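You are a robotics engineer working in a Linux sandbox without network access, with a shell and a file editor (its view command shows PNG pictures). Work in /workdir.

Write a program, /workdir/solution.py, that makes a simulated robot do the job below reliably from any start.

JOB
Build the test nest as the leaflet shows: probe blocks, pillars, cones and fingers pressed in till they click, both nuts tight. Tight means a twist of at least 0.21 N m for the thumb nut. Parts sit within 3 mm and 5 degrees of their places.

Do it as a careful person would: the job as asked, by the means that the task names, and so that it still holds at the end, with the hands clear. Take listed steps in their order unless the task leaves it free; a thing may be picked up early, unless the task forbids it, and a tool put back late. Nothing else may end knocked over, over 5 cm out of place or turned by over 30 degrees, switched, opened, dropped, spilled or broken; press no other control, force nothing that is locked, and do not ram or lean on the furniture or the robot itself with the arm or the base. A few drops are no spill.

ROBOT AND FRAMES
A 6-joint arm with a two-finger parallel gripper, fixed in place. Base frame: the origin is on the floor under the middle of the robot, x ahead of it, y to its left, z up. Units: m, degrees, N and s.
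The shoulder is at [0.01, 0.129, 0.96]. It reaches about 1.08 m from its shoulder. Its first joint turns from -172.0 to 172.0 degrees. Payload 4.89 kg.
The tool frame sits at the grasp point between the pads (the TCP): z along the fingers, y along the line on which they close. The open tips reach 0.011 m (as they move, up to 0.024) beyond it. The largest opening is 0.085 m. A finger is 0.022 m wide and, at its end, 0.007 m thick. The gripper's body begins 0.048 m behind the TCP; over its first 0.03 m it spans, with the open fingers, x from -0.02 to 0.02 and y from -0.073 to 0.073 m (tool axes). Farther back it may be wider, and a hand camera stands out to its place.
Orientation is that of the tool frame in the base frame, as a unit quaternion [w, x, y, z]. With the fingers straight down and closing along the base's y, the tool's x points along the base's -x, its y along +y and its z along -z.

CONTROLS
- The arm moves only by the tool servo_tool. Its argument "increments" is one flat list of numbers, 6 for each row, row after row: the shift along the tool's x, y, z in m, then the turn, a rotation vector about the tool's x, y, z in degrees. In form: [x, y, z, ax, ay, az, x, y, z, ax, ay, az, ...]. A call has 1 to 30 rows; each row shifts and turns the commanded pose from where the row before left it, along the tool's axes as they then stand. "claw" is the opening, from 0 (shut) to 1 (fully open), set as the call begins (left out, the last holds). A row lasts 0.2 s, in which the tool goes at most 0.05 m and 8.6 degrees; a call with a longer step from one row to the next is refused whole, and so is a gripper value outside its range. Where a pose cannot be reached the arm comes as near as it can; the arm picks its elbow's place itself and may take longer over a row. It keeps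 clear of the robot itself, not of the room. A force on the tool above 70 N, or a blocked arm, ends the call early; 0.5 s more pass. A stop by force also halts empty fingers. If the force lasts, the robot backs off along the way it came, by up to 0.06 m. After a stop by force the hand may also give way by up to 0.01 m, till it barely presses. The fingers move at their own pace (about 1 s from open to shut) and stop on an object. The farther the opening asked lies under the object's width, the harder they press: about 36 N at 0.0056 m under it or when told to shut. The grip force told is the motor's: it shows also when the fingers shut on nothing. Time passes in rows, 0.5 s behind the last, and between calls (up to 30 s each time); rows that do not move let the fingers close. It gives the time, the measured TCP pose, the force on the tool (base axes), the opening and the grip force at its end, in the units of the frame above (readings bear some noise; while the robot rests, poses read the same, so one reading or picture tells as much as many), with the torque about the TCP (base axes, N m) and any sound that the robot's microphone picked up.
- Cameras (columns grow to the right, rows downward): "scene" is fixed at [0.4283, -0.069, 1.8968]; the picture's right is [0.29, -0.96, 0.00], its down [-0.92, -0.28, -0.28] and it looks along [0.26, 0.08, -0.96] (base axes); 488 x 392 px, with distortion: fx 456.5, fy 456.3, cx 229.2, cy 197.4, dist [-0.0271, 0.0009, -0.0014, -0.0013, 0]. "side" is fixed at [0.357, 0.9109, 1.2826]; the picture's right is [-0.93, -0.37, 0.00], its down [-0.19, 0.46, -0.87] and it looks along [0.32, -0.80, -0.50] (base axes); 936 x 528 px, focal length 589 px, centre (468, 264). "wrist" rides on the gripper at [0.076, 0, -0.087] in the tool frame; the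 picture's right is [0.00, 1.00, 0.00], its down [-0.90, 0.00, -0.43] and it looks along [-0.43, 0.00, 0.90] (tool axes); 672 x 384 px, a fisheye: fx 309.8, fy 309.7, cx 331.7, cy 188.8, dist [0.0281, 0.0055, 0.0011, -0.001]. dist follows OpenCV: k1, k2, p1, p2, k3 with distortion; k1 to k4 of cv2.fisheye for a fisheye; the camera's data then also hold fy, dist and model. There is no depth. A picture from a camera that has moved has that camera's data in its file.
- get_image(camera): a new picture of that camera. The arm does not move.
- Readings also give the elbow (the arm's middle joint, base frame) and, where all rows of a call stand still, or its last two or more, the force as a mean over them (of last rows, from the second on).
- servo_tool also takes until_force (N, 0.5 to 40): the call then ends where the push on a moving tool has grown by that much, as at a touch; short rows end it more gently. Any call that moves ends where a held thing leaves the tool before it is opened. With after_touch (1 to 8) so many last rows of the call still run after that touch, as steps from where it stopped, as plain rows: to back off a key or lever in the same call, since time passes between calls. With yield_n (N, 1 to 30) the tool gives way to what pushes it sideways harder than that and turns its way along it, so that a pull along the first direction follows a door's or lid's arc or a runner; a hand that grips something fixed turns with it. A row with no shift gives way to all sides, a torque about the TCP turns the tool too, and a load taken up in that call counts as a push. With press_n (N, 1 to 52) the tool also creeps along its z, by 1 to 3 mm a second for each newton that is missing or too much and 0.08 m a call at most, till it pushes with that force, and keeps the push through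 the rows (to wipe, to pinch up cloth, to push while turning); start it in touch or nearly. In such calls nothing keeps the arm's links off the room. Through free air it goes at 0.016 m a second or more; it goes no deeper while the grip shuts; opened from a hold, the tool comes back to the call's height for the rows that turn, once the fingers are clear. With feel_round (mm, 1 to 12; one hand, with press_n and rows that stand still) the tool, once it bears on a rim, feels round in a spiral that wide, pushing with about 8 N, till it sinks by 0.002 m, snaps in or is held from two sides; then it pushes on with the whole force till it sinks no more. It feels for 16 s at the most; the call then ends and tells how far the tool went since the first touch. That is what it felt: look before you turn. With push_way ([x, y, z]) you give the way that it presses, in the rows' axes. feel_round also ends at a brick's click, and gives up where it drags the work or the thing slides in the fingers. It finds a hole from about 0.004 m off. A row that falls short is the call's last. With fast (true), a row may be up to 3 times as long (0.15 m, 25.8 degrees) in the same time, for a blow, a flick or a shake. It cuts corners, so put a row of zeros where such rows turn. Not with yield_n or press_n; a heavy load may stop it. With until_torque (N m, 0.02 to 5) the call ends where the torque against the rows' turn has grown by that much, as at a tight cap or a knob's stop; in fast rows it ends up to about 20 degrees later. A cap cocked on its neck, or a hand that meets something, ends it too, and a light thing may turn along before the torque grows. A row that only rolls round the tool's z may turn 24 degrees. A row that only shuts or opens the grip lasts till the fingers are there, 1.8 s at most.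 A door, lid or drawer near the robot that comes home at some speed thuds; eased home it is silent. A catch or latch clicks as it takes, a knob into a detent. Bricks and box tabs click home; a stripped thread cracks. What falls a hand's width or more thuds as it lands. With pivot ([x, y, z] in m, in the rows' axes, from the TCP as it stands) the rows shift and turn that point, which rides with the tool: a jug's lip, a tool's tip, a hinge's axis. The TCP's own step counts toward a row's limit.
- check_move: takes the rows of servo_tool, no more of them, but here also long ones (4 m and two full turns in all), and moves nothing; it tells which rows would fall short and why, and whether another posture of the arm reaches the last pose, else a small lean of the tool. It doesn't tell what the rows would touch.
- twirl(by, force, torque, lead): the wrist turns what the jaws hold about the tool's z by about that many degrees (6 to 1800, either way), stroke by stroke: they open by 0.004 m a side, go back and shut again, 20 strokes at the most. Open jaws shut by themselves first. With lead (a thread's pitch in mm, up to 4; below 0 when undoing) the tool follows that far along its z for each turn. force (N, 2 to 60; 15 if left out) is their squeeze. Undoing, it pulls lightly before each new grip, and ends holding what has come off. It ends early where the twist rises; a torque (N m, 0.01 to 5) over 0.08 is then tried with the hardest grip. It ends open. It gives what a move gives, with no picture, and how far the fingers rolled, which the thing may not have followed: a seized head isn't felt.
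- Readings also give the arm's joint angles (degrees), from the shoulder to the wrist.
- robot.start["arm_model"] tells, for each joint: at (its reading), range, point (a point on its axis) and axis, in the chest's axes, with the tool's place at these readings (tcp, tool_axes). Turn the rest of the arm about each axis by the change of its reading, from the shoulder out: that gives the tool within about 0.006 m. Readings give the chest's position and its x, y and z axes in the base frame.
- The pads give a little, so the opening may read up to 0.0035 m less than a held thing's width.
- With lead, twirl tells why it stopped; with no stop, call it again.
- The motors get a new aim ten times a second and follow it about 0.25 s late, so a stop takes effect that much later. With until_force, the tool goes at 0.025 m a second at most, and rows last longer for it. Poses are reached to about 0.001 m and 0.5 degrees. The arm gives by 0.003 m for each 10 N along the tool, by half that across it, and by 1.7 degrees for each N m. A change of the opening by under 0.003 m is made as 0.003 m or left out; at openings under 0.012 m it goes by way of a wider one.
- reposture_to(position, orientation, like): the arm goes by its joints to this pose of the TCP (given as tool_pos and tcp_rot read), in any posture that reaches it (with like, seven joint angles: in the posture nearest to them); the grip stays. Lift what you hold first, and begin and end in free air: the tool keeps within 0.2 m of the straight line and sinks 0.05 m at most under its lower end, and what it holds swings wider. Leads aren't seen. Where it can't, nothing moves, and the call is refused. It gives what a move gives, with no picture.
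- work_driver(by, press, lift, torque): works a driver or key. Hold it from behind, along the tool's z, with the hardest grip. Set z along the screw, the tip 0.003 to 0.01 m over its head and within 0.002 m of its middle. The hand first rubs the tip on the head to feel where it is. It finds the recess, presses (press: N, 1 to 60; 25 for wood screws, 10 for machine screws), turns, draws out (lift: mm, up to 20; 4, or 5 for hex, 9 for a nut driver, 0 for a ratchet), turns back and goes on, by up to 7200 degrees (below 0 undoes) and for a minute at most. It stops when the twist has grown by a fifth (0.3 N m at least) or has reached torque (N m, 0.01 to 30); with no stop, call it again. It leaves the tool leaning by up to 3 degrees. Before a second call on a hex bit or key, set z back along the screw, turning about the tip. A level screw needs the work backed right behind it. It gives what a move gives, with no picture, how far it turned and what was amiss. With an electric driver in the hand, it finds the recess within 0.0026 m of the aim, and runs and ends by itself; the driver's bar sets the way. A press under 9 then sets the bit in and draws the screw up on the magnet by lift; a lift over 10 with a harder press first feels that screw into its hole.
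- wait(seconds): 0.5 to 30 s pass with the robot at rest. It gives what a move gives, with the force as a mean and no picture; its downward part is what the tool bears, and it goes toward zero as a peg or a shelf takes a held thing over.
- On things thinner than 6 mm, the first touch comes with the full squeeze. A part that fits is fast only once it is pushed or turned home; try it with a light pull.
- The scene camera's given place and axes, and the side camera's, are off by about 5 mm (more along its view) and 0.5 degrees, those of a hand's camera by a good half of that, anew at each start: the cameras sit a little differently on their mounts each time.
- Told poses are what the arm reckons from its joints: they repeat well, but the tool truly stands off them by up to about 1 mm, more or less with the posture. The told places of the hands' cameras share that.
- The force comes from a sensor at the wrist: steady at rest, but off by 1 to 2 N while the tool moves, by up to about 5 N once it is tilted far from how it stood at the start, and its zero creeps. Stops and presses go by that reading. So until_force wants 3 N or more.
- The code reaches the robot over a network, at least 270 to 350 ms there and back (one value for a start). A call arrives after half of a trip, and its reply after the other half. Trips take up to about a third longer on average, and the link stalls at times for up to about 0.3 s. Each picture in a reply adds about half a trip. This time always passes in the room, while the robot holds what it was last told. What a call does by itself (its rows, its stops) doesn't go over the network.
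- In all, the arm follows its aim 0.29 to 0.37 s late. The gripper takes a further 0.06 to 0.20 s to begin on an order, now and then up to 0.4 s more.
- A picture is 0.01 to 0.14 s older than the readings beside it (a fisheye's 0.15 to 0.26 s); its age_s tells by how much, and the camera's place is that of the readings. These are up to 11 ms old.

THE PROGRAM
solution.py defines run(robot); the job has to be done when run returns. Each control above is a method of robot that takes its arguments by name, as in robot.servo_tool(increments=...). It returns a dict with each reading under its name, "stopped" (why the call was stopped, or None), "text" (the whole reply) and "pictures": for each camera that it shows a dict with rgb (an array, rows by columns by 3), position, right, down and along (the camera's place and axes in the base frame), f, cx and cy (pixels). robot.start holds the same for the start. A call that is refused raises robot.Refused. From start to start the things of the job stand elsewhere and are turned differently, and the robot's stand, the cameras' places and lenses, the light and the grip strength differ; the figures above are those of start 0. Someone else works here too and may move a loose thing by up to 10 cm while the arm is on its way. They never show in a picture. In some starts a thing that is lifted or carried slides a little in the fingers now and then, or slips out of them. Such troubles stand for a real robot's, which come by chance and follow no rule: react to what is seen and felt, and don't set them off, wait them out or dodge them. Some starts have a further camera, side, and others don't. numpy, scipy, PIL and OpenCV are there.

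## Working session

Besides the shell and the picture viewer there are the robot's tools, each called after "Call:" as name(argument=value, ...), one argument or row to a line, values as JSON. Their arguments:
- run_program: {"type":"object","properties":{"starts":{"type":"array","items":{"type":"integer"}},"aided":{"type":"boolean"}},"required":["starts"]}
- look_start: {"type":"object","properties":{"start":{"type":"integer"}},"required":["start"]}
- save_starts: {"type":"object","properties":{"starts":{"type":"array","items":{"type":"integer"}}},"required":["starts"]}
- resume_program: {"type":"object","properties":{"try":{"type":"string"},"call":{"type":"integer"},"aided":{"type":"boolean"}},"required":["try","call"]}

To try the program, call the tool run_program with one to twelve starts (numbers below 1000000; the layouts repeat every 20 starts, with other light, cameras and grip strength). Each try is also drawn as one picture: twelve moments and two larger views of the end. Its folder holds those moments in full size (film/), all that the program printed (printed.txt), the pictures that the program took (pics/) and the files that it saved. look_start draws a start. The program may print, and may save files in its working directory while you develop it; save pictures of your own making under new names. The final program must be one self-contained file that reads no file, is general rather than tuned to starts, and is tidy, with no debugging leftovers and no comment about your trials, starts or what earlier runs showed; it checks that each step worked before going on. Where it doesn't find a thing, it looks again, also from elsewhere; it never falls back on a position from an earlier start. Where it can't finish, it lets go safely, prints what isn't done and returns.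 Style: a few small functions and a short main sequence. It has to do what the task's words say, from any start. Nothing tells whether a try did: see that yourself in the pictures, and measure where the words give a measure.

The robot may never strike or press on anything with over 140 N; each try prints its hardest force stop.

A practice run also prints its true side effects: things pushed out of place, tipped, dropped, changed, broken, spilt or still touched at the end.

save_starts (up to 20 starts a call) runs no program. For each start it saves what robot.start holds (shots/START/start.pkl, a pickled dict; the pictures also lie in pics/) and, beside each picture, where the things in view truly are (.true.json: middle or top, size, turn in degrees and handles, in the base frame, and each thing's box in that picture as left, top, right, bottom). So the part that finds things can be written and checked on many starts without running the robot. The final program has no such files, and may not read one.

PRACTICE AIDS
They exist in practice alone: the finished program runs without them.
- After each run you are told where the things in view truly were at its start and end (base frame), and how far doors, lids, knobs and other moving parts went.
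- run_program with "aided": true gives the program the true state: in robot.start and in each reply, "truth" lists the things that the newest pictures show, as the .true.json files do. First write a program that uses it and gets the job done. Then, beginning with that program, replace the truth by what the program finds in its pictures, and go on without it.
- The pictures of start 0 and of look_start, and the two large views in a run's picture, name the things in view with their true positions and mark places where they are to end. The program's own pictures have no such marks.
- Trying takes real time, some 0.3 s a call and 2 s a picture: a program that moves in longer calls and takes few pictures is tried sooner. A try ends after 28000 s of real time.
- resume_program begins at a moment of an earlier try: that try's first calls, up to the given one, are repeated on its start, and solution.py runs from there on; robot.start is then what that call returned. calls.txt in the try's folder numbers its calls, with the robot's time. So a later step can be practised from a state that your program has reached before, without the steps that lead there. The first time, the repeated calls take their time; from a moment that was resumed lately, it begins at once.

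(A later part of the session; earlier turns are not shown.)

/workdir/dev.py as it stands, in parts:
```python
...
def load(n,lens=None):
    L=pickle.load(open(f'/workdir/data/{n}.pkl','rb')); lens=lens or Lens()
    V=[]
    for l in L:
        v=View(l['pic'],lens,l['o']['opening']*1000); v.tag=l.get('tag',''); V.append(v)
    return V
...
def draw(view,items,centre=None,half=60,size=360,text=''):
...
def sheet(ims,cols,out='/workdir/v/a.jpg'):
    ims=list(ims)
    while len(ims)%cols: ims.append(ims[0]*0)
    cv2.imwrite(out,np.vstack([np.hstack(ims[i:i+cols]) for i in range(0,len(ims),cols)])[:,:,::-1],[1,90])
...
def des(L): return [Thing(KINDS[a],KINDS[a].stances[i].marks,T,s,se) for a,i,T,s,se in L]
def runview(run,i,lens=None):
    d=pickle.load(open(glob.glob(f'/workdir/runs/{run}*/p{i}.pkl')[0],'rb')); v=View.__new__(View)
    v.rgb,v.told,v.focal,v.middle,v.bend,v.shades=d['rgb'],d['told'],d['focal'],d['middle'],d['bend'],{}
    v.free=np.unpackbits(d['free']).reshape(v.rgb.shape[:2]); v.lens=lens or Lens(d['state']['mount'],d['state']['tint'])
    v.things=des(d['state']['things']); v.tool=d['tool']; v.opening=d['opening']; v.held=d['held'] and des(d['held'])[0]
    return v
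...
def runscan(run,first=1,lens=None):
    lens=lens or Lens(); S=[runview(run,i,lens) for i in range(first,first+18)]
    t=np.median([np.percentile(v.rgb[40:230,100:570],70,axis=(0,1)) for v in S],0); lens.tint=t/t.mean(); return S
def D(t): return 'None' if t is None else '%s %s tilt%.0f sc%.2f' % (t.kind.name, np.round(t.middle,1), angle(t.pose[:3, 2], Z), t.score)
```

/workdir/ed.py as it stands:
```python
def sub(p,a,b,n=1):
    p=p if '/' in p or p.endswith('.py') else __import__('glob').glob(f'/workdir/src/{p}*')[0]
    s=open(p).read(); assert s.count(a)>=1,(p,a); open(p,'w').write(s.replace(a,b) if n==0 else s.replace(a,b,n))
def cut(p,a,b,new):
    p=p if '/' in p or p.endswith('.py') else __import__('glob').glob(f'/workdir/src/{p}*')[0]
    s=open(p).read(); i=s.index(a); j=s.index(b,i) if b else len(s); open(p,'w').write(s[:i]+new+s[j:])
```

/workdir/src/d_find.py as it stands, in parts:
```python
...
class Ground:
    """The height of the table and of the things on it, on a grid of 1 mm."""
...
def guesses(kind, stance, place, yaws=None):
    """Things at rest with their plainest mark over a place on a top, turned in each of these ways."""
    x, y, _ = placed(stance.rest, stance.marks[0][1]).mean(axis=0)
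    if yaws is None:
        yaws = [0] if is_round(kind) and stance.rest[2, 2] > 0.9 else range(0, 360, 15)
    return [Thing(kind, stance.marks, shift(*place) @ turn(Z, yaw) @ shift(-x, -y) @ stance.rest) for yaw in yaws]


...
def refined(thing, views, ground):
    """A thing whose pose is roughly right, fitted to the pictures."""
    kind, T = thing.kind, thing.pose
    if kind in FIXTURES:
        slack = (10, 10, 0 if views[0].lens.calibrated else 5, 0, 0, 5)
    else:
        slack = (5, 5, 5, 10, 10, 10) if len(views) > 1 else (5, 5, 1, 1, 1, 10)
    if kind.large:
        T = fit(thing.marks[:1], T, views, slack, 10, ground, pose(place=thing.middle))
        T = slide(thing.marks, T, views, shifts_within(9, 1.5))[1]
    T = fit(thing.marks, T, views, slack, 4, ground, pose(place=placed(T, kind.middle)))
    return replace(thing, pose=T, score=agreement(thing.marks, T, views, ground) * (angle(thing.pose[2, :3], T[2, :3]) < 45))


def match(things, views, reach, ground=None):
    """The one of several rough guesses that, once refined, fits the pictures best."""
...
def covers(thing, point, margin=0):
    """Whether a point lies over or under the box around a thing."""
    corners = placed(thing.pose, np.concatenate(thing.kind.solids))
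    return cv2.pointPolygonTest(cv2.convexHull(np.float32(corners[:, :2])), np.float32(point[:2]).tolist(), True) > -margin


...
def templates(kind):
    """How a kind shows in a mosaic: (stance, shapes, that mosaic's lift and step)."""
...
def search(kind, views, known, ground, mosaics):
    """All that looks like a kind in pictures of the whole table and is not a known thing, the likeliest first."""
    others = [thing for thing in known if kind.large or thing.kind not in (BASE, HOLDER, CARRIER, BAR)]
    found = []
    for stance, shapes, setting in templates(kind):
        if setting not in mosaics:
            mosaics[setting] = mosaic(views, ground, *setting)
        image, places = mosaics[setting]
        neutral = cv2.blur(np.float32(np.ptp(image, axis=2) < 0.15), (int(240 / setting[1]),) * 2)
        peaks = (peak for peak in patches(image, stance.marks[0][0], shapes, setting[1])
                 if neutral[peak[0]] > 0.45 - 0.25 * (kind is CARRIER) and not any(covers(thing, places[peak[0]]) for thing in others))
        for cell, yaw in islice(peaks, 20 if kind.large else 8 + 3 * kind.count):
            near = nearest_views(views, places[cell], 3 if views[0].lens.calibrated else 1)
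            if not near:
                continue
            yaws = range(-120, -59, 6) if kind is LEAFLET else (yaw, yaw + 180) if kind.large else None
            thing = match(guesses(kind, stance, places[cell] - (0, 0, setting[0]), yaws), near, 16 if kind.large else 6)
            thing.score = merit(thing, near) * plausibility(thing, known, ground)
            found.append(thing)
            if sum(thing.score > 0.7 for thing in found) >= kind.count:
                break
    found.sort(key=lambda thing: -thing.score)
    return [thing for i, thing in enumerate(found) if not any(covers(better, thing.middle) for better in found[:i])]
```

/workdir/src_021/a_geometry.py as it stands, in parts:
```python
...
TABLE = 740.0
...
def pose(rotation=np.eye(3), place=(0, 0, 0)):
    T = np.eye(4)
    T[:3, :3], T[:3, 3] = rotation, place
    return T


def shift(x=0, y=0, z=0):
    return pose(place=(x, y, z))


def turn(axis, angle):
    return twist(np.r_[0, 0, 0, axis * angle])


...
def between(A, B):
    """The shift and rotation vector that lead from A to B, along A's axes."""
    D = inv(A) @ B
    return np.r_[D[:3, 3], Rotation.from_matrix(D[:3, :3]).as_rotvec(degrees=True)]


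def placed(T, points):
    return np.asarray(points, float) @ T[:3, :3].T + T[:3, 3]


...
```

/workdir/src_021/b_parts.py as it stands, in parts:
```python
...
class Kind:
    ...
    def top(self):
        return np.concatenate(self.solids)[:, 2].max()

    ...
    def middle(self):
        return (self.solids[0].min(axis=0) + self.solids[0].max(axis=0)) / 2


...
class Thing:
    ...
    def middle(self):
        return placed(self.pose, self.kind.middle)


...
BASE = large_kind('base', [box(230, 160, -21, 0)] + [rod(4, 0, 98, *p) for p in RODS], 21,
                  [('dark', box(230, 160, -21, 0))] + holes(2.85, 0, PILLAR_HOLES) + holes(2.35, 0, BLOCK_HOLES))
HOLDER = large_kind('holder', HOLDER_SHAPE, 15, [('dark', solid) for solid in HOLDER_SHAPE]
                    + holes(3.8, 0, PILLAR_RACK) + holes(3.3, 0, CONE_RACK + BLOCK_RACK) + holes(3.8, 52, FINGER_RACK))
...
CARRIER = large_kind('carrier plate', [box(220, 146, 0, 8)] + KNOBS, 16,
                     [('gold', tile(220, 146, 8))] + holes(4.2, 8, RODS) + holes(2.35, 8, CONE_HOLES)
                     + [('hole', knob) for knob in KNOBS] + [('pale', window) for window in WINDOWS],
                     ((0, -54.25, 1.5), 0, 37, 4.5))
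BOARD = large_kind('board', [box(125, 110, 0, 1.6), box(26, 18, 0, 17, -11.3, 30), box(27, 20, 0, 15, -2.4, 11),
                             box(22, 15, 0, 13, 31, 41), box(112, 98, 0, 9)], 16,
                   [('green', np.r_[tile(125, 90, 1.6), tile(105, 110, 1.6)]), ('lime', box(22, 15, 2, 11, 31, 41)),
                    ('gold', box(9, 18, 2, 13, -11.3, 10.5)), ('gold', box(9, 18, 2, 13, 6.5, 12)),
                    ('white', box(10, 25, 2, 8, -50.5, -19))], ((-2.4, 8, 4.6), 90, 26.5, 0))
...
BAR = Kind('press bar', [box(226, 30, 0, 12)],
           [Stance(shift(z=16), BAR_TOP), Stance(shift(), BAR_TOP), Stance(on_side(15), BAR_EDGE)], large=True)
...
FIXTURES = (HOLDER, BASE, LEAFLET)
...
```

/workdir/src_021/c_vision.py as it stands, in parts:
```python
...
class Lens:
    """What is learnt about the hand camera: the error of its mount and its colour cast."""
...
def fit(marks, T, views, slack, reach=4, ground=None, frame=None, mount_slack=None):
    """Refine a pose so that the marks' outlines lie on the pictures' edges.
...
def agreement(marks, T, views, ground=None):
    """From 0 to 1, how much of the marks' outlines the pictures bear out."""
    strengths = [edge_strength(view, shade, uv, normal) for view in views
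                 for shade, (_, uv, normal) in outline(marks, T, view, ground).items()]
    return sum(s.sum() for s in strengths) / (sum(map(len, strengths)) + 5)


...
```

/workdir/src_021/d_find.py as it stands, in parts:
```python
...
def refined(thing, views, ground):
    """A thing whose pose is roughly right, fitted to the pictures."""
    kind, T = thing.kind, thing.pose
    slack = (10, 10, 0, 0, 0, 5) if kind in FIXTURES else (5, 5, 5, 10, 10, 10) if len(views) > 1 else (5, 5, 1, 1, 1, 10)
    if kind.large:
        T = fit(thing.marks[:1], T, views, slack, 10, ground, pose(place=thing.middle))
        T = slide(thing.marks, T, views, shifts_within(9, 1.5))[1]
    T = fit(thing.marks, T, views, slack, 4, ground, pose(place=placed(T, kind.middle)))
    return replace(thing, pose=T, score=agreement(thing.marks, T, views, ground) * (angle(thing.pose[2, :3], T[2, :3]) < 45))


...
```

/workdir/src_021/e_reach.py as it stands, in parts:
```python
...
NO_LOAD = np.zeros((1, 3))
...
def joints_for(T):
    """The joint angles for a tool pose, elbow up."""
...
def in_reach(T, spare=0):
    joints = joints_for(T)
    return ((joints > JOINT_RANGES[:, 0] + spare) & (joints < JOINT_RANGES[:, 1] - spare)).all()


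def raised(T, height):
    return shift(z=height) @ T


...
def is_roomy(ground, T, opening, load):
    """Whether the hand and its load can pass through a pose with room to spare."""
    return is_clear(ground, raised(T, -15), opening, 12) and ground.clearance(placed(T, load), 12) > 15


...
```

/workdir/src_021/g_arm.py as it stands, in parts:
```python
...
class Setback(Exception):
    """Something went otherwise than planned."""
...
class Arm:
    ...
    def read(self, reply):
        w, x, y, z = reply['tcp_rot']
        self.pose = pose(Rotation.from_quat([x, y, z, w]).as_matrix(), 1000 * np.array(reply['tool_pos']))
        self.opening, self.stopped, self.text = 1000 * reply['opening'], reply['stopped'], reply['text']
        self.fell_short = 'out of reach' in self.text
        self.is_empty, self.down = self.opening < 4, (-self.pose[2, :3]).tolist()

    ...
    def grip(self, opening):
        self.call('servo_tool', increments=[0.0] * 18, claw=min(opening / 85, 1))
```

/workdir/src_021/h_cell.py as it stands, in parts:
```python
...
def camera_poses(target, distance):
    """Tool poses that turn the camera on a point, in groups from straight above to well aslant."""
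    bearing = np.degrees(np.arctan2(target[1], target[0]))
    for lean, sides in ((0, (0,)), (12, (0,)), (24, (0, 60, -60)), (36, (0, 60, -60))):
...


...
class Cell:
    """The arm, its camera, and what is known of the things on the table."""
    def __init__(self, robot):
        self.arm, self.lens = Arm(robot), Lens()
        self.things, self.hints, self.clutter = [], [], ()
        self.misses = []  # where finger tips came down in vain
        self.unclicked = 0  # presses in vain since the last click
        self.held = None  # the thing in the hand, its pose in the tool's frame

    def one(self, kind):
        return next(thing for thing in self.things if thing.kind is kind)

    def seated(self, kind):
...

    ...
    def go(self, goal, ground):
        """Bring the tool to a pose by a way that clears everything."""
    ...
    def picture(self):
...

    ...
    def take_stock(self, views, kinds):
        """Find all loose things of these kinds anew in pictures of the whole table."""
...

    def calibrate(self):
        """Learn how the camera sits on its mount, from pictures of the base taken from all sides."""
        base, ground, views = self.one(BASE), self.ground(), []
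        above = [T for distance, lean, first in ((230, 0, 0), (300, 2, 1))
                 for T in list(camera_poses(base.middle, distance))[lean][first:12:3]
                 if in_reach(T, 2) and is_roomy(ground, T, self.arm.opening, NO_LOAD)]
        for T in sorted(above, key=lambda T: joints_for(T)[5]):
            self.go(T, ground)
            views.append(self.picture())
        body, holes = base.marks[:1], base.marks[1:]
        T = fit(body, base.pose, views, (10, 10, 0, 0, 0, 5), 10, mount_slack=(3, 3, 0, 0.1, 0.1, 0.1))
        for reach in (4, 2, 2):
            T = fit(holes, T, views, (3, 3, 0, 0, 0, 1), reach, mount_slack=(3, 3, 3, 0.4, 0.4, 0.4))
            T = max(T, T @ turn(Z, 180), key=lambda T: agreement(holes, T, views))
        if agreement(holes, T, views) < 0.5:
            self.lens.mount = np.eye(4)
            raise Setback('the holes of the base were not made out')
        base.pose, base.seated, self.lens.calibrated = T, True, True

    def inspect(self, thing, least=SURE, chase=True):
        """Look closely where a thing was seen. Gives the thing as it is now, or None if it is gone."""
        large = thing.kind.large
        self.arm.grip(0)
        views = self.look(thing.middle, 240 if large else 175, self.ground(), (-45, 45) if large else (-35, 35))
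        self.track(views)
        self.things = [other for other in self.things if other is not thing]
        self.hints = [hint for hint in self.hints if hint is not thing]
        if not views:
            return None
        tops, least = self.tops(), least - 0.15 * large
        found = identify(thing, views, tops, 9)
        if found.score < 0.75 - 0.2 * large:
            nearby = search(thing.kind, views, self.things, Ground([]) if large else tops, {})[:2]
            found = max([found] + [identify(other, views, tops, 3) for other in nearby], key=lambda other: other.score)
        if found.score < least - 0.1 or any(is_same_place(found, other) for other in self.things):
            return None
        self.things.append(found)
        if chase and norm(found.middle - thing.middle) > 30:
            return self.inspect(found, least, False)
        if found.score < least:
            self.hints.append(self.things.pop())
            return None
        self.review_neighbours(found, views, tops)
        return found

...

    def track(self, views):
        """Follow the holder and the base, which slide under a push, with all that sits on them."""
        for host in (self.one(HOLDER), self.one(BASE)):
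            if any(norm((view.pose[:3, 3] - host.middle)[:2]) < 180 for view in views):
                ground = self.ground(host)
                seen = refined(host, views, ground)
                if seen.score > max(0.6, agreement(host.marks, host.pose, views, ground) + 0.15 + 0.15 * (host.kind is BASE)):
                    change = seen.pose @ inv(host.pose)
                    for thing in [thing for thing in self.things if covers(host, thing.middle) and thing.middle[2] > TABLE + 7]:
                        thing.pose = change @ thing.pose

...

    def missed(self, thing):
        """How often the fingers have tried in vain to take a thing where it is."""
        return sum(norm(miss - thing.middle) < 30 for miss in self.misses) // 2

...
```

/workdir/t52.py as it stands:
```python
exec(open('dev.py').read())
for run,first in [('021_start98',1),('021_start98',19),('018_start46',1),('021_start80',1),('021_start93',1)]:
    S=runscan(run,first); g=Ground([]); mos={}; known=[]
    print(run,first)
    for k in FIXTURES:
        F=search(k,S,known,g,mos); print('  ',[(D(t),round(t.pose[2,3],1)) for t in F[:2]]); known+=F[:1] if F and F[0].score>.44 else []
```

```bash
cd /workdir && python - <<'EOF'
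from ed import *
cut('h_','    def calibrate(self):','    def inspect(','''    def look_around(self, thing):
        """Pictures of a thing from all sides."""
        self.arm.grip(0)
        ground, views = self.ground(), []
        above = [T for distance, lean, first in ((230, 0, 0), (300, 2, 1))
                 for T in list(camera_poses(thing.middle, distance))[lean][first:12:3]
                 if in_reach(T, 2) and is_roomy(ground, T, self.arm.opening, NO_LOAD)]
        for T in sorted(above, key=lambda T: joints_for(T)[5]):
            self.go(T, ground)
            views.append(self.picture())
        return views

    def calibrate(self):
        """Learn how the camera sits on its mount, from pictures of the base."""
        base = self.one(BASE)
        nearer = base.pose[2, 3] - TABLE - base.kind.stances[0].rest[2, 3]
        base.pose = raised(base.pose, -nearer)
        views, body, holes = self.look_around(base), base.marks[:1], base.marks[1:]
        self.lens.mount = shift(z=nearer)
        T = fit(body, base.pose, views, (10, 10, 0, 0, 0, 5), 10, mount_slack=(3, 3, 0, 0.1, 0.1, 0.1))
        for reach in (4, 2, 2):
            T = fit(holes, T, views, (3, 3, 0, 0, 0, 1), reach, mount_slack=(3, 3, 3, 0.4, 0.4, 0.4))
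            T = max(T, T @ turn(Z, 180), key=lambda T: agreement(holes, T, views))
        if agreement(holes, T, views) < 0.5:
            self.lens.mount = np.eye(4)
            raise Setback('the holes of the base were not made out')
        base.pose, base.seated, self.lens.calibrated = T, True, True

''')
EOF
cat > t53.py <<'EOF'
# replay fixture search + calibration on saved pictures
exec(open('dev.py').read())
R=sorted(glob.glob('runs/02[01]_*'))[int(sys.argv[1])::2]
class A: opening=0
for d in R:
    run=d.split('/')[1]
    f=sorted(glob.glob(d+'/state0.pkl'))
    if not f: continue
    st=pickle.load(open(f[0],'rb'))[0]; K=des(st['things'])
    import re
    n=int(re.search(r'survey p(\d+)',open(d+'/out.txt').read()).group(1))
    c=Cell.__new__(Cell); c.lens=Lens(); c.things,c.hints,c.clutter=[],[],()
    S=runscan(run,n-25,c.lens)
    c.take_stock(S,FIXTURES); sc=[round(float(t.score),2) for t in c.things]; dz=c.one(BASE).pose[2,3]-761
    c.look_around=lambda t:[runview(run,i,c.lens) for i in range(n-7,n+1)]
    try: c.calibrate()
    except Setback as e: print(e)
    B=[t for t in K if t.kind is BASE][0]
    print(run,sc,'dz%.1f'%dz,between(np.eye(4),c.lens.mount),'dm',abs(between(st['mount'],c.lens.mount)).max().round(2),'dB',between(B.pose,c.one(BASE).pose)[[0,1,5]],flush=True)
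EOF
export OMP_NUM_THREADS=1; (timeout 550 python t53.py 0 > o0.txt 2>&1 &  timeout 550 python t53.py 1 > o1.txt 2>&1; wait); sort o0.txt o1.txt
```

```text
    c.take_stock(S,FIXTURES); sc=[round(float(t.score),2) for t in c.things]; dz=c.one(BASE).pose[2,3]-761
    ~~~~~~~~~~~~^^^^^^^^^^^^
  File "/workdir/t53.py", line 14, in <module>
  File "<string>", line 1139, in take_stock
020_start60 [0.82, 0.81, 0.91] dz2.5 [-1.19  2.35  3.27 -0.23  0.15  0.09] dm 0.03 dB [ 0. -0.  0.]
020_start62 [0.83, 0.83, 0.9] dz-3.6 [-5.45 -1.25 -3.55 -0.21 -0.4   0.09] dm 0.02 dB [-0.   -0.   -0.01]
020_start63 [0.82, 0.81, 0.91] dz-0.6 [-0.18 -3.13 -0.16 -0.14 -0.17 -0.18] dm 0.02 dB [ 0. -0.  0.]
020_start64 [0.8, 0.75, 0.9] dz0.4 [ 2.67  3.19  0.38  0.1  -0.32  0.11] dm 0.02 dB [ 0.   -0.01 -0.  ]
020_start68 [0.81, 0.75, 0.91] dz2.3 [ 3.76 -0.3   2.61  0.12  0.17  0.09] dm 0.05 dB [ 0.01 -0.   -0.02]
020_start71 [0.86, 0.82, 0.9] dz4.5 [-0.97  0.16  4.78 -0.02  0.11  0.02] dm 0.07 dB [-0.   -0.    0.01]
020_start77 [0.84, 0.7, 0.91] dz-2.0 [-0.86 -3.07 -2.87 -0.42  0.01 -0.01] dm 0.03 dB [ 0.    0.   -0.02]
020_start79 [0.93, 0.9, 0.89] dz-5.7 [ 1.5  -1.45 -6.45 -0.15  0.07 -0.05] dm 1.75 dB [0.78 0.54 0.04]
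021_start81 [0.84, 0.89, 0.88] dz-6.6 [ 1.85  0.38 -6.6  -0.1  -0.19 -0.  ] dm 0.04 dB [-0. -0. -0.]
021_start86 [0.88, 0.71, 0.9] dz4.2 [-0.94  1.65  1.93 -0.06  0.05  0.11] dm 0.06 dB [ 0.01 -0.01 -0.02]
021_start89 [0.86, 0.82, 0.89] dz-3.3 [-0.12  3.6  -2.68  0.03  0.02  0.09] dm 0.07 dB [-0.    0.   -0.02]
021_start92 [0.91, 0.83, 0.89] dz4.6 [ 1.46 -0.3   5.29 -0.17  0.05  0.1 ] dm 0.03 dB [-0.  0.  0.]
021_start94 [0.78, 0.81, 0.91] dz-1.5 [-0.55 -1.71 -1.12 -0.06 -0.04  0.01] dm 0.04 dB [0.01 0.01 0.01]
Setback: the base was not found
Traceback (most recent call last):
```

```bash
cd /workdir && cat > t54.py <<'EOF'
exec(open('dev.py').read())
for run,first in [('020_start65',1),('020_start79',1),('020_start79',19)]:
    S=runscan(run,first); g=Ground([]); mos={}; known=[]
    st=pickle.load(open(glob.glob(f'runs/{run}/state0.pkl')[0],'rb'))[0]; K=des(st['things'])
    print(run,first,[D(t) for t in K if t.kind in FIXTURES])
    for k in FIXTURES:
        F=search(k,S,known,g,mos); print('  ',[(D(t),round(t.pose[2,3],1)) for t in F[:3]]); known+=F[:1] if F and F[0].score>.44 else []
run='020_start79'
V=[runview(run,i,Lens(st['mount'],st['tint'])) for i in range(37,45)]
B=[t for t in K if t.kind is BASE][0]
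print(agreement(B.marks[1:],B.pose,V),agreement(B.marks[:1],B.pose,V))
c=Cell.__new__(Cell); c.lens=Lens(); c.things,c.hints,c.clutter=[],[],()
S=runscan(run,19,c.lens); c.take_stock(S,FIXTURES); c.look_around=lambda t:[runview(run,i,c.lens) for i in range(37,45)]; c.calibrate()
V=c.look_around(0);B=c.one(BASE)
print(agreement(B.marks[1:],B.pose,V),agreement(B.marks[:1],B.pose,V))
for i in range(4):
    B.pose=fit(B.marks[1:],B.pose,V,(3,3,0,0,0,1),2,mount_slack=(3,3,3,.4,.4,.4)); print(between(np.eye(4),c.lens.mount),agreement(B.marks[1:],B.pose,V))
EOF
export OMP_NUM_THREADS=1; timeout 500 python t54.py
```

```text
020_start65 1 ['base [715.8  25.6 750.5] tilt0 sc0.77', 'holder [653.7 309.9 747.5] tilt0 sc0.79', 'leaflet [971.9 122.8 871.4] tilt0 sc0.89']
   [('holder [649.8 309.9 749.2] tilt0 sc0.83', np.float64(756.7))]
   [('base [726.2  18.1 766.9] tilt0 sc0.27', np.float64(777.4)), ('base [ 572.7 -290.1  752.8] tilt0 sc0.18', np.float64(763.3)), ('base [703.8 155.6 750.3] tilt0 sc0.17', np.float64(760.8))]
   [('leaflet [970.6 128.1 875.4] tilt0 sc0.91', np.float64(746.0)), ('leaflet [788.7 -50.7 870.4] tilt0 sc0.49', np.float64(741.0)), ('leaflet [619.8 126.3 871.1] tilt0 sc0.46', np.float64(741.7))]
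020_start79 1 ['base [637.6 -90.7 750.5] tilt0 sc0.65', 'holder [553.6 210.4 747.5] tilt0 sc0.87', 'leaflet [858.2 -92.5 871.4] tilt0 sc0.87']
   [('holder [554.6 209.5 741.9] tilt0 sc0.80', np.float64(749.4))]
   [('base [638.2 -91.8 744.7] tilt0 sc0.88', np.float64(755.2))]
   [('leaflet [857.5 -93.  868. ] tilt0 sc0.89', np.float64(738.6)), ('leaflet [977.2 111.2 875.2] tilt0 sc0.58', np.float64(745.8)), ('leaflet [492.5  67.  885. ] tilt0 sc0.54', np.float64(755.6))]
020_start79 19 ['base [637.6 -90.7 750.5] tilt0 sc0.65', 'holder [553.6 210.4 747.5] tilt0 sc0.87', 'leaflet [858.2 -92.5 871.4] tilt0 sc0.87']
   [('holder [552.6 210.8 741.7] tilt0 sc0.93', np.float64(749.2))]
   [('base [637.1 -92.2 744.8] tilt0 sc0.90', np.float64(755.3))]
   [('leaflet [857.2 -93.  867.3] tilt0 sc0.89', np.float64(737.9)), ('leaflet [ 647.8 -136.5  868.9] tilt0 sc0.40', np.float64(739.5)), ('leaflet [550.2   5.3 872.3] tilt0 sc0.15', np.float64(742.9))]
0.8695019 0.78957725
0.9088993 0.79896164
[ 1.57 -1.44 -6.39 -0.15  0.07 -0.04] 0.90703106
[ 1.61 -1.38 -6.4  -0.14  0.07 -0.04] 0.90720934
[ 1.59 -1.36 -6.48 -0.15  0.08 -0.04] 0.9090133
[ 1.61 -1.33 -6.46 -0.14  0.07 -0.04] 0.9084852
```

```bash
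cd /workdir && cat > t55.py <<'EOF'
exec(open('dev.py').read())
run='020_start65'
S=runscan(run,1); g=Ground([]); mos={}; known=[]
_fit=fit; ims=[]
def fit(marks,T,views,slack,*a,**k):
    r=_fit(marks,T,views,slack,*a,**k)
    if marks[0] is BASE.stances[0].marks[0] and norm(T[:2,3]-(716,26))<40:
        print(len(marks),T[:3,3],'->',r[:3,3],between(T,r)[5],agreement(marks,r,views)); ims.append(draw(views[0],[(marks,r)]))
    return r
for k in FIXTURES[:2]:
    F=search(k,S,known,g,mos); known+=F[:1]
sheet(ims[:4],2)
EOF
export OMP_NUM_THREADS=1; timeout 500 python t55.py
```

```text
1 [719.  29. 761.] -> [725.6   18.87 775.96] 0.6723496169734209 0.6160878
11 [725.6   20.37 775.96] -> [726.05  18.01 777.16] -0.07754803859565026 0.26832554
1 [719.  29. 761.] -> [725.6   18.87 775.96] 0.6723496169739916 0.6160878
11 [725.6   20.37 775.96] -> [726.24  18.06 777.41] -0.017332991014752414 0.27292097
```

View /workdir/v/a.jpg

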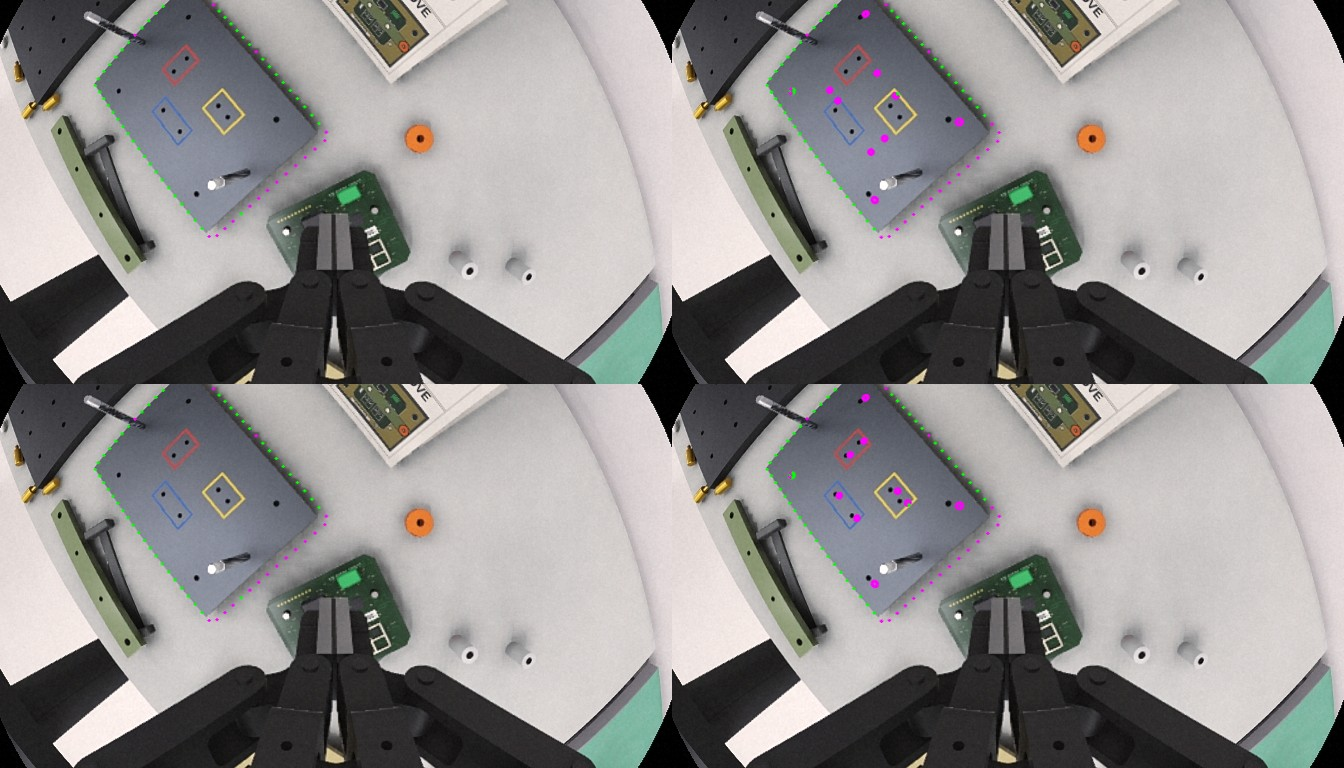

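```bash
cd /workdir && python - <<'EOF'
from ed import *
sub('d_',"""    if kind in FIXTURES:
        slack = (10, 10, 0 if views[0].lens.calibrated else 5, 0, 0, 5)
    else:
        slack = (5, 5, 5, 10, 10, 10) if len(views) > 1 else (5, 5, 1, 1, 1, 10)
""","""    slack = (10, 10, 0, 0, 0, 5) if kind in FIXTURES else (5, 5, 5, 10, 10, 10) if len(views) > 1 else (5, 5, 1, 1, 1, 10)
""")
sub('d_',"""    found = []
    for stance, shapes, setting in templates(kind):""","""    view_count, heights = (3, (0,)) if views[0].lens.calibrated else (1, (0, 4, -4, 8, -8, 12, -12))
    found = []
    for stance, shapes, setting in templates(kind):""")
sub('d_',"""3 if views[0].lens.calibrated else 1)""","view_count)")
sub('d_',"""            thing = match(guesses(kind, stance, places[cell] - (0, 0, setting[0]), yaws), near, 16 if kind.large else 6)
""","""            fits = (match(guesses(kind, stance, places[cell] + Z * (height - setting[0]), yaws), near, 16 if kind.large else 6)
                    for height in heights)
            thing = max(fits, key=lambda thing: thing.score)
""")
EOF
sed -i 's/R=sorted(glob.glob(.runs\/02\[01\]_\*.))/R=sorted(glob.glob("runs\/02[01]_*"))/; s/c.take_stock(S,FIXTURES); sc/t0=time.time(); c.take_stock(S,FIXTURES); print("%.0fs"%(time.time()-t0),end=" "); sc/' t53.py
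export OMP_NUM_THREADS=1; (timeout 550 python t53.py 0 > o0.txt 2>&1 &  timeout 550 python t53.py 1 > o1.txt 2>&1; wait); sort -k2 o0.txt o1.txt; timeout 100 python t52.py | head -8
```

```text
11s 020_start60 [0.81, 0.8, 0.91] dz4.0 [-1.2   2.4   3.28 -0.22  0.15  0.09] dm 0.03 dB [-0.   -0.    0.01]
7s 020_start62 [0.83, 0.83, 0.9] dz-4.0 [-5.42 -1.22 -3.54 -0.2  -0.41  0.09] dm 0.02 dB [-0.   -0.   -0.02]
8s 020_start63 [0.82, 0.81, 0.91] dz-0.0 [-0.2  -3.14 -0.14 -0.14 -0.16 -0.18] dm 0.0 dB [-0. -0.  0.]
9s 020_start64 [0.8, 0.75, 0.9] dz0.0 [ 2.65  3.17  0.36  0.1  -0.31  0.1 ] dm 0.0 dB [ 0. -0.  0.]
5s 020_start65 [0.82, 0.78, 0.91] dz4.0 [-1.55  2.34  2.32 -0.21  0.29  0.03] dm 0.01 dB [-0. -0. -0.]
4s 020_start68 [0.81, 0.74, 0.9] dz4.0 [ 3.78 -0.33  2.61  0.12  0.16  0.09] dm 0.02 dB [ 0.    0.   -0.02]
7s 020_start70 [0.81, 0.88, 0.87] dz0.0 [ 1.9  -3.16  1.54 -0.1   0.18  0.  ] dm 0.0 dB [-0.  0. -0.]
4s 020_start71 [0.86, 0.82, 0.9] dz4.0 [-0.92  0.14  4.79 -0.02  0.1   0.02] dm 0.02 dB [-0.01 -0.01  0.01]
4s 020_start76 [0.86, 0.85, 0.9] dz-4.0 [-0.64  2.29 -2.9  -0.09  0.15  0.05] dm 0.02 dB [ 0.  0. -0.]
10s 020_start77 [0.84, 0.7, 0.91] dz-0.0 [-0.86 -3.07 -2.87 -0.42  0.01 -0.04] dm 0.0 dB [ 0.  0. -0.]
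6s 020_start78 [0.81, 0.82, 0.91] dz4.0 [-0.05  0.77  4.9  -0.2   0.04  0.15] dm 0.02 dB [-0.  0. -0.]
6s 020_start79 [0.93, 0.86, 0.89] dz-4.0 [ 1.5  -1.33 -6.38 -0.15  0.07 -0.05] dm 1.74 dB [0.82 0.43 0.04]
10s 021_start80 [0.8, 0.8, 0.9] dz8.0 [ 1.63  2.04  7.86 -0.17 -0.05  0.02] dm 0.05 dB [ 0.   -0.    0.01]
4s 021_start81 [0.84, 0.88, 0.88] dz-8.0 [ 1.86  0.35 -6.59 -0.1  -0.19 -0.02] dm 0.02 dB [-0.   -0.    0.02]
17s 021_start83 [0.82, 0.66, 0.91] dz0.0 [ 0.92  0.88  2.1   0.    0.08 -0.05] dm 0.0 dB [-0.  0.  0.]
4s 021_start86 [0.88, 0.71, 0.9] dz4.0 [-0.93  1.71  1.91 -0.05  0.05  0.1 ] dm 0.04 dB [ 0.   -0.   -0.01]
4s 021_start87 [0.87, 0.89, 0.89] dz4.0 [-0.41  3.17  5.96 -0.07  0.07  0.14] dm 0.04 dB [-0.    0.   -0.01]
4s 021_start89 [0.86, 0.82, 0.88] dz-4.0 [-0.1   3.61 -2.69  0.03  0.02  0.09] dm 0.07 dB [ 0.    0.   -0.02]
5s 021_start91 [0.88, 0.83, 0.91] dz0.0 [-1.45  0.38  2.65  0.31 -0.08 -0.15] dm 0.0 dB [0. 0. 0.]
6s 021_start92 [0.91, 0.83, 0.89] dz4.0 [ 1.42 -0.29  5.3  -0.17  0.05  0.11] dm 0.04 dB [-0.01  0.   -0.01]
4s 021_start93 [0.76, 0.88, 0.89] dz-4.0 [ 1.88 -1.37 -3.34 -0.18  0.06  0.19] dm 0.02 dB [-0.    0.   -0.01]
6s 021_start94 [0.76, 0.81, 0.9] dz-0.0 [-0.56 -1.67 -1.15 -0.05 -0.04  0.02] dm 0.0 dB [-0. -0. -0.]
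4s 021_start95 [0.89, 0.88, 0.9] dz0.0 [ 1.62 -1.62  1.89  0.43  0.14 -0.07] dm 0.0 dB [-0. -0.  0.]
021_start98 1
   [('holder [556.9 359.7 755.5] tilt0 sc0.82', np.float64(763.0))]
   [('base [617.7  77.7 758.5] tilt0 sc0.87', np.float64(769.0)), ('base [ 643.4 -191.2  762.5] tilt0 sc0.27', np.float64(773.0))]
   [('leaflet [870.9  64.3 879.4] tilt0 sc0.91', np.float64(750.0)), ('leaflet [ 751.2 -148.   859.4] tilt0 sc0.40', np.float64(730.0))]
021_start98 19
   [('holder [557.1 358.3 755.5] tilt0 sc0.85', np.float64(763.0))]
   [('base [617.8  77.  758.5] tilt0 sc0.83', np.float64(769.0)), ('base [344.5  48.1 754.5] tilt0 sc0.19', np.float64(765.0))]
   [('leaflet [871.5  63.8 883.4] tilt0 sc0.87', np.float64(754.0)), ('leaflet [718.8   5.6 879.4] tilt0 sc0.45', np.float64(750.0))]
```

```bash
cd /workdir && python - <<'EOF'
from ed import *
cut('h_','    def track(self, views):','    def missed(','''    def slid(self, host, T):
        """Note that the holder or the base has slid to a pose, with all that sits on it."""
        change = T @ inv(host.pose)
        for thing in [thing for thing in self.things if covers(host, thing.middle) and thing.middle[2] > TABLE + 7]:
            thing.pose = change @ thing.pose

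    def track_holder(self, views):
        holder = self.one(HOLDER)
        if any(norm((view.pose[:3, 3] - holder.middle)[:2]) < 180 for view in views):
            ground = self.ground(holder)
            seen = refined(holder, views, ground)
            if seen.score > max(0.6, agreement(holder.marks, holder.pose, views, ground) + 0.15):
                self.slid(holder, seen.pose)

    def track_nest(self):
        """Look from all sides whether the base has slid. Once the carrier hides it, go by what is on top."""
        base = self.one(BASE)
        parts = [thing for thing in self.things if thing.seated and covers(base, thing.middle)]
        if self.seated(CARRIER):
            parts = [thing for thing in parts if thing.kind in (CARRIER, BOARD, BAR)]
        parts.sort(key=lambda thing: thing.kind not in (BASE, CARRIER))
        marks = [(shade, placed(inv(base.pose) @ thing.pose, shape)) for thing in parts for shade, shape in thing.marks]
        views = self.look_around(base)
        seen = match([Thing(BASE, marks, base.pose @ turn(Z, yaw)) for yaw in range(-12, 13, 3)], views, 30)
        if seen.score > agreement(marks, base.pose, views) + 0.05:
            self.slid(base, seen.pose)

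''')
sub('h_','self.track(views)','self.track_holder(views)')
sub('h_',"        return next(thing for thing in self.things if thing.kind is kind)","        return max((thing for thing in self.things if thing.kind is kind), key=lambda thing: thing.seated)")
sub('h_',"        self.unclicked = 0  # presses in vain since the last click\n","")
EOF
cat > t56.py <<'EOF'
# nest relocation on saved pictures that look at the nest, with the belief displaced
exec(open('dev.py').read())
import re
rng=np.random.default_rng(1)
R=sorted(glob.glob("runs/02[01]_*"))[int(sys.argv[1])::4]
for d in R:
    run=d.split('/')[1]; n=len(glob.glob(d+'/p*.pkl')); out=[]; last=-9
    for i in range(19,n):
        a=pickle.load(open(f'{d}/p{i}.pkl','rb'))
        if a['held'] or i<last+6: continue
        K=des(a['state']['things']); B=[t for t in K if t.kind is BASE and t.seated]
        if not B or norm((a['told'][:3,3]-B[0].middle)[:2])>110: continue
        V=[runview(run,j) for j in (i,i+1)]
        if V[1].held or norm((V[1].told[:3,3]-B[0].middle)[:2])>110: continue
        last=i; c=Cell.__new__(Cell); c.things=K; c.clutter=(); c.look_around=lambda t:V; T0=B[0].pose
        c.slid(B[0],T0@shift(*rng.uniform(-20,20,2))@turn(Z,rng.uniform(-9,9))); t0=time.time(); c.track_nest(); e=between(T0,B[0].pose)
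        out.append('p%d n%d %.1f/%.1f'%(i,sum(t.seated for t in K)-3,norm(e[:2]),e[5]))
    print(run,*out,sep=' | ',flush=True)
print(time.time()-t0)
EOF
export OMP_NUM_THREADS=1; (timeout 550 python t56.py 0 > o0.txt 2>&1 &  timeout 550 python t56.py 1 > o1.txt 2>&1; wait); sort o0.txt o1.txt
```

```text
0.5395596027374268
0.5636379718780518
020_start60 | p77 n8 0.8/-0.0 | p130 n13 0.5/0.1 | p141 n16 0.2/-0.1
020_start62 | p64 n8 0.7/-0.0 | p110 n13 0.5/0.2 | p121 n16 0.7/0.0
020_start65 | p63 n8 0.1/-0.2 | p104 n13 0.8/-0.0 | p115 n16 0.6/0.0
020_start68 | p69 n8 0.6/0.1 | p110 n13 0.4/0.4 | p121 n16 0.7/0.3
020_start76 | p63 n8 0.7/0.3 | p104 n13 0.8/-0.1 | p115 n16 0.5/-0.0
020_start77 | p84 n8 1.3/0.3 | p125 n13 0.2/0.3 | p140 n16 0.4/0.2
021_start80 | p35 n0 0.3/-0.0 | p46 n0 0.5/0.0 | p53 n0 0.1/0.0 | p108 n8 0.3/0.0 | p149 n13 2.3/0.1 | p174 n16 1.4/-0.0
021_start81 | p63 n8 0.2/0.3 | p100 n11 0.7/-0.2 | p118 n13 0.7/-0.2 | p129 n16 1.1/-0.0
021_start87 | p94 n6 0.1/-0.0 | p106 n8 0.2/0.0 | p147 n13 0.9/-0.1 | p163 n16 0.2/-0.2
021_start89 | p65 n8 0.4/-0.1 | p106 n13 0.3/0.1 | p119 n16 0.4/0.0
021_start93 | p72 n8 0.9/0.1 | p113 n13 0.4/-0.2 | p131 n15 0.3/-0.2 | p142 n16 0.6/-0.1
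021_start94 | p60 n8 0.4/-0.2 | p101 n13 1.9/0.1 | p112 n16 1.4/-0.4
```

```bash
cd /workdir && python - <<'EOF'
from ed import *
cut('h_','    def track_nest(self):','    def missed(','''    def track_nest(self):
        """Look from all sides whether the base has slid. Once the carrier plate hides it, go by that."""
        base = self.one(BASE)
        parts = [base] + [thing for thing in self.things if thing.seated and thing.kind.pegs]
        marks = [(shade, placed(inv(base.pose) @ thing.pose, shape))
                 for thing in ([self.one(CARRIER)] if self.seated(CARRIER) else parts) for shade, shape in thing.marks]
        views = self.look_around(base)
        seen = match([Thing(BASE, marks, base.pose @ turn(Z, yaw)) for yaw in range(-12, 13, 3)], views, 30)
        if seen.score > agreement(marks, base.pose, views) + 0.1:
            self.slid(base, seen.pose)

''')
EOF
sed -i 's/^        c.slid(B\[0\],T0@shift/        _a=agreement; L=[]; agreement=lambda *x:(L.append(_a(*x)),L[-1])[1]; c.track_nest(); agreement=_a; m="%.2f>%.2f "%(L[-1],max(L[:-1])); c.slid(B[0],T0)\n&/; s/out.append(.p%d/out.append(m+\x27p%d/' t56.py
export OMP_NUM_THREADS=1; (timeout 550 python t56.py 0 > o0.txt 2>&1 &  timeout 550 python t56.py 1 > o1.txt 2>&1; wait); sort o0.txt o1.txt
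cat > t57.py <<'EOF'
exec(open('dev.py').read())
for run,ps in (('021_start83',(73,74)),('021_start92',(183,184))):
    V=[runview(run,j) for j in ps]; c=Cell.__new__(Cell); c.things=V[0].things; c.clutter=(); c.look_around=lambda t:V
    B=c.one(BASE); print(B.pose[:3,3],[t.kind.name for t in c.things if t.seated]); c.track_nest(); print('->',B.pose[:3,3],np.degrees(np.arctan2(*B.pose[1::-1,0])))
EOF
python t57.py
```

```text
0.26148223876953125
0.2628364562988281
020_start60 | 0.59>0.61 p77 n8 0.8/-0.0 | 0.23>0.24 p130 n13 0.7/0.0 | 0.29>0.28 p141 n16 0.2/-0.1
020_start62 | 0.63>0.65 p64 n8 0.7/-0.0 | 0.31>0.33 p110 n13 0.6/0.2 | 0.26>0.26 p121 n16 0.4/0.1
020_start65 | 0.64>0.64 p63 n8 0.1/-0.2 | 0.33>0.35 p104 n13 0.9/-0.0 | 0.28>0.29 p115 n16 0.8/0.1
020_start68 | 0.63>0.65 p69 n8 0.6/0.1 | 0.33>0.35 p110 n13 0.4/0.3 | 0.29>0.30 p121 n16 0.9/0.3
020_start76 | 0.62>0.65 p63 n8 0.7/0.3 | 0.29>0.32 p104 n13 0.8/-0.1 | 0.30>0.31 p115 n16 0.7/-0.1
020_start77 | 0.50>0.62 p84 n8 1.3/0.3 | 0.24>0.26 p125 n13 0.8/0.2 | 0.28>0.28 p140 n16 1.0/0.1
021_start80 | 0.72>0.73 p35 n0 0.3/-0.0 | 0.80>0.79 p46 n0 0.5/0.0 | 0.83>0.83 p53 n0 0.1/0.0 | 0.58>0.58 p108 n8 0.3/0.0 | 0.21>0.22 p149 n13 1.0/-0.1 | 0.27>0.27 p174 n16 1.5/-0.1
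021_start81 | 0.63>0.64 p63 n8 0.2/0.3 | 0.44>0.47 p100 n11 0.7/-0.2 | 0.34>0.36 p118 n13 0.6/-0.3 | 0.27>0.29 p129 n16 1.4/-0.1
021_start87 | 0.66>0.67 p94 n6 0.1/-0.0 | 0.62>0.63 p106 n8 0.2/0.0 | 0.34>0.35 p147 n13 0.4/-0.1 | 0.29>0.28 p163 n16 0.6/-0.2
021_start89 | 0.59>0.59 p65 n8 0.4/-0.1 | 0.32>0.33 p106 n13 1.1/0.1 | 0.29>0.30 p119 n16 0.5/0.1
021_start93 | 0.63>0.66 p72 n8 0.9/0.1 | 0.35>0.35 p113 n13 0.3/-0.2 | 0.28>0.27 p131 n15 0.9/-0.2 | 0.30>0.30 p142 n16 0.2/-0.1
021_start94 | 0.60>0.61 p60 n8 0.4/-0.2 | 0.26>0.27 p101 n13 1.0/-0.3 | 0.27>0.29 p112 n16 1.3/-0.5
[745.13  82.45 761.  ] ['base', 'holder', 'leaflet', 'red block', 'yellow block', 'blue block', 'pillar', 'pillar']
-> [732.68  86.7  761.  ] -89.58147144597763
[735.17  60.62 761.  ] ['base', 'holder', 'leaflet', 'red block', 'yellow block', 'blue block', 'pillar', 'pillar', 'pillar', 'pillar', 'carrier plate', 'cone', 'cone', 'cone', 'cone', 'board', 'sleeve', 'sleeve', 'press bar']
-> [735.17  60.62 761.  ] -74.58929281394094
```

```bash
cd /workdir && cat > t57.py <<'EOF'
exec(open('dev.py').read())
ims=[]
_m=match
def match(G,V,r):
    s=_m(G,V,r); print(s.pose[:3,3],s.score); ims.extend(draw(v,[(s.marks,s.pose)]) for v in V); return s
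for run,ps in (('021_start83',(73,74)),('021_start92',(183,184))):
    V=[runview(run,j) for j in ps]; c=Cell.__new__(Cell); c.things=V[0].things; c.clutter=(); c.look_around=lambda t:V
    B=c.one(BASE); print(B.pose[:3,3]); c.track_nest(); print('->',B.pose[:3,3],np.degrees(np.arctan2(*B.pose[1::-1,0])))
sheet(ims,2)
EOF
python t57.py
```

```text
[745.13  82.45 761.  ]
[732.68  86.7  761.  ] 0.5914675
-> [732.68  86.7  761.  ] -89.58147144597763
[735.17  60.62 761.  ]
[733.56  60.84 761.  ] 0.24528098
-> [735.17  60.62 761.  ] -74.58929281394094
```

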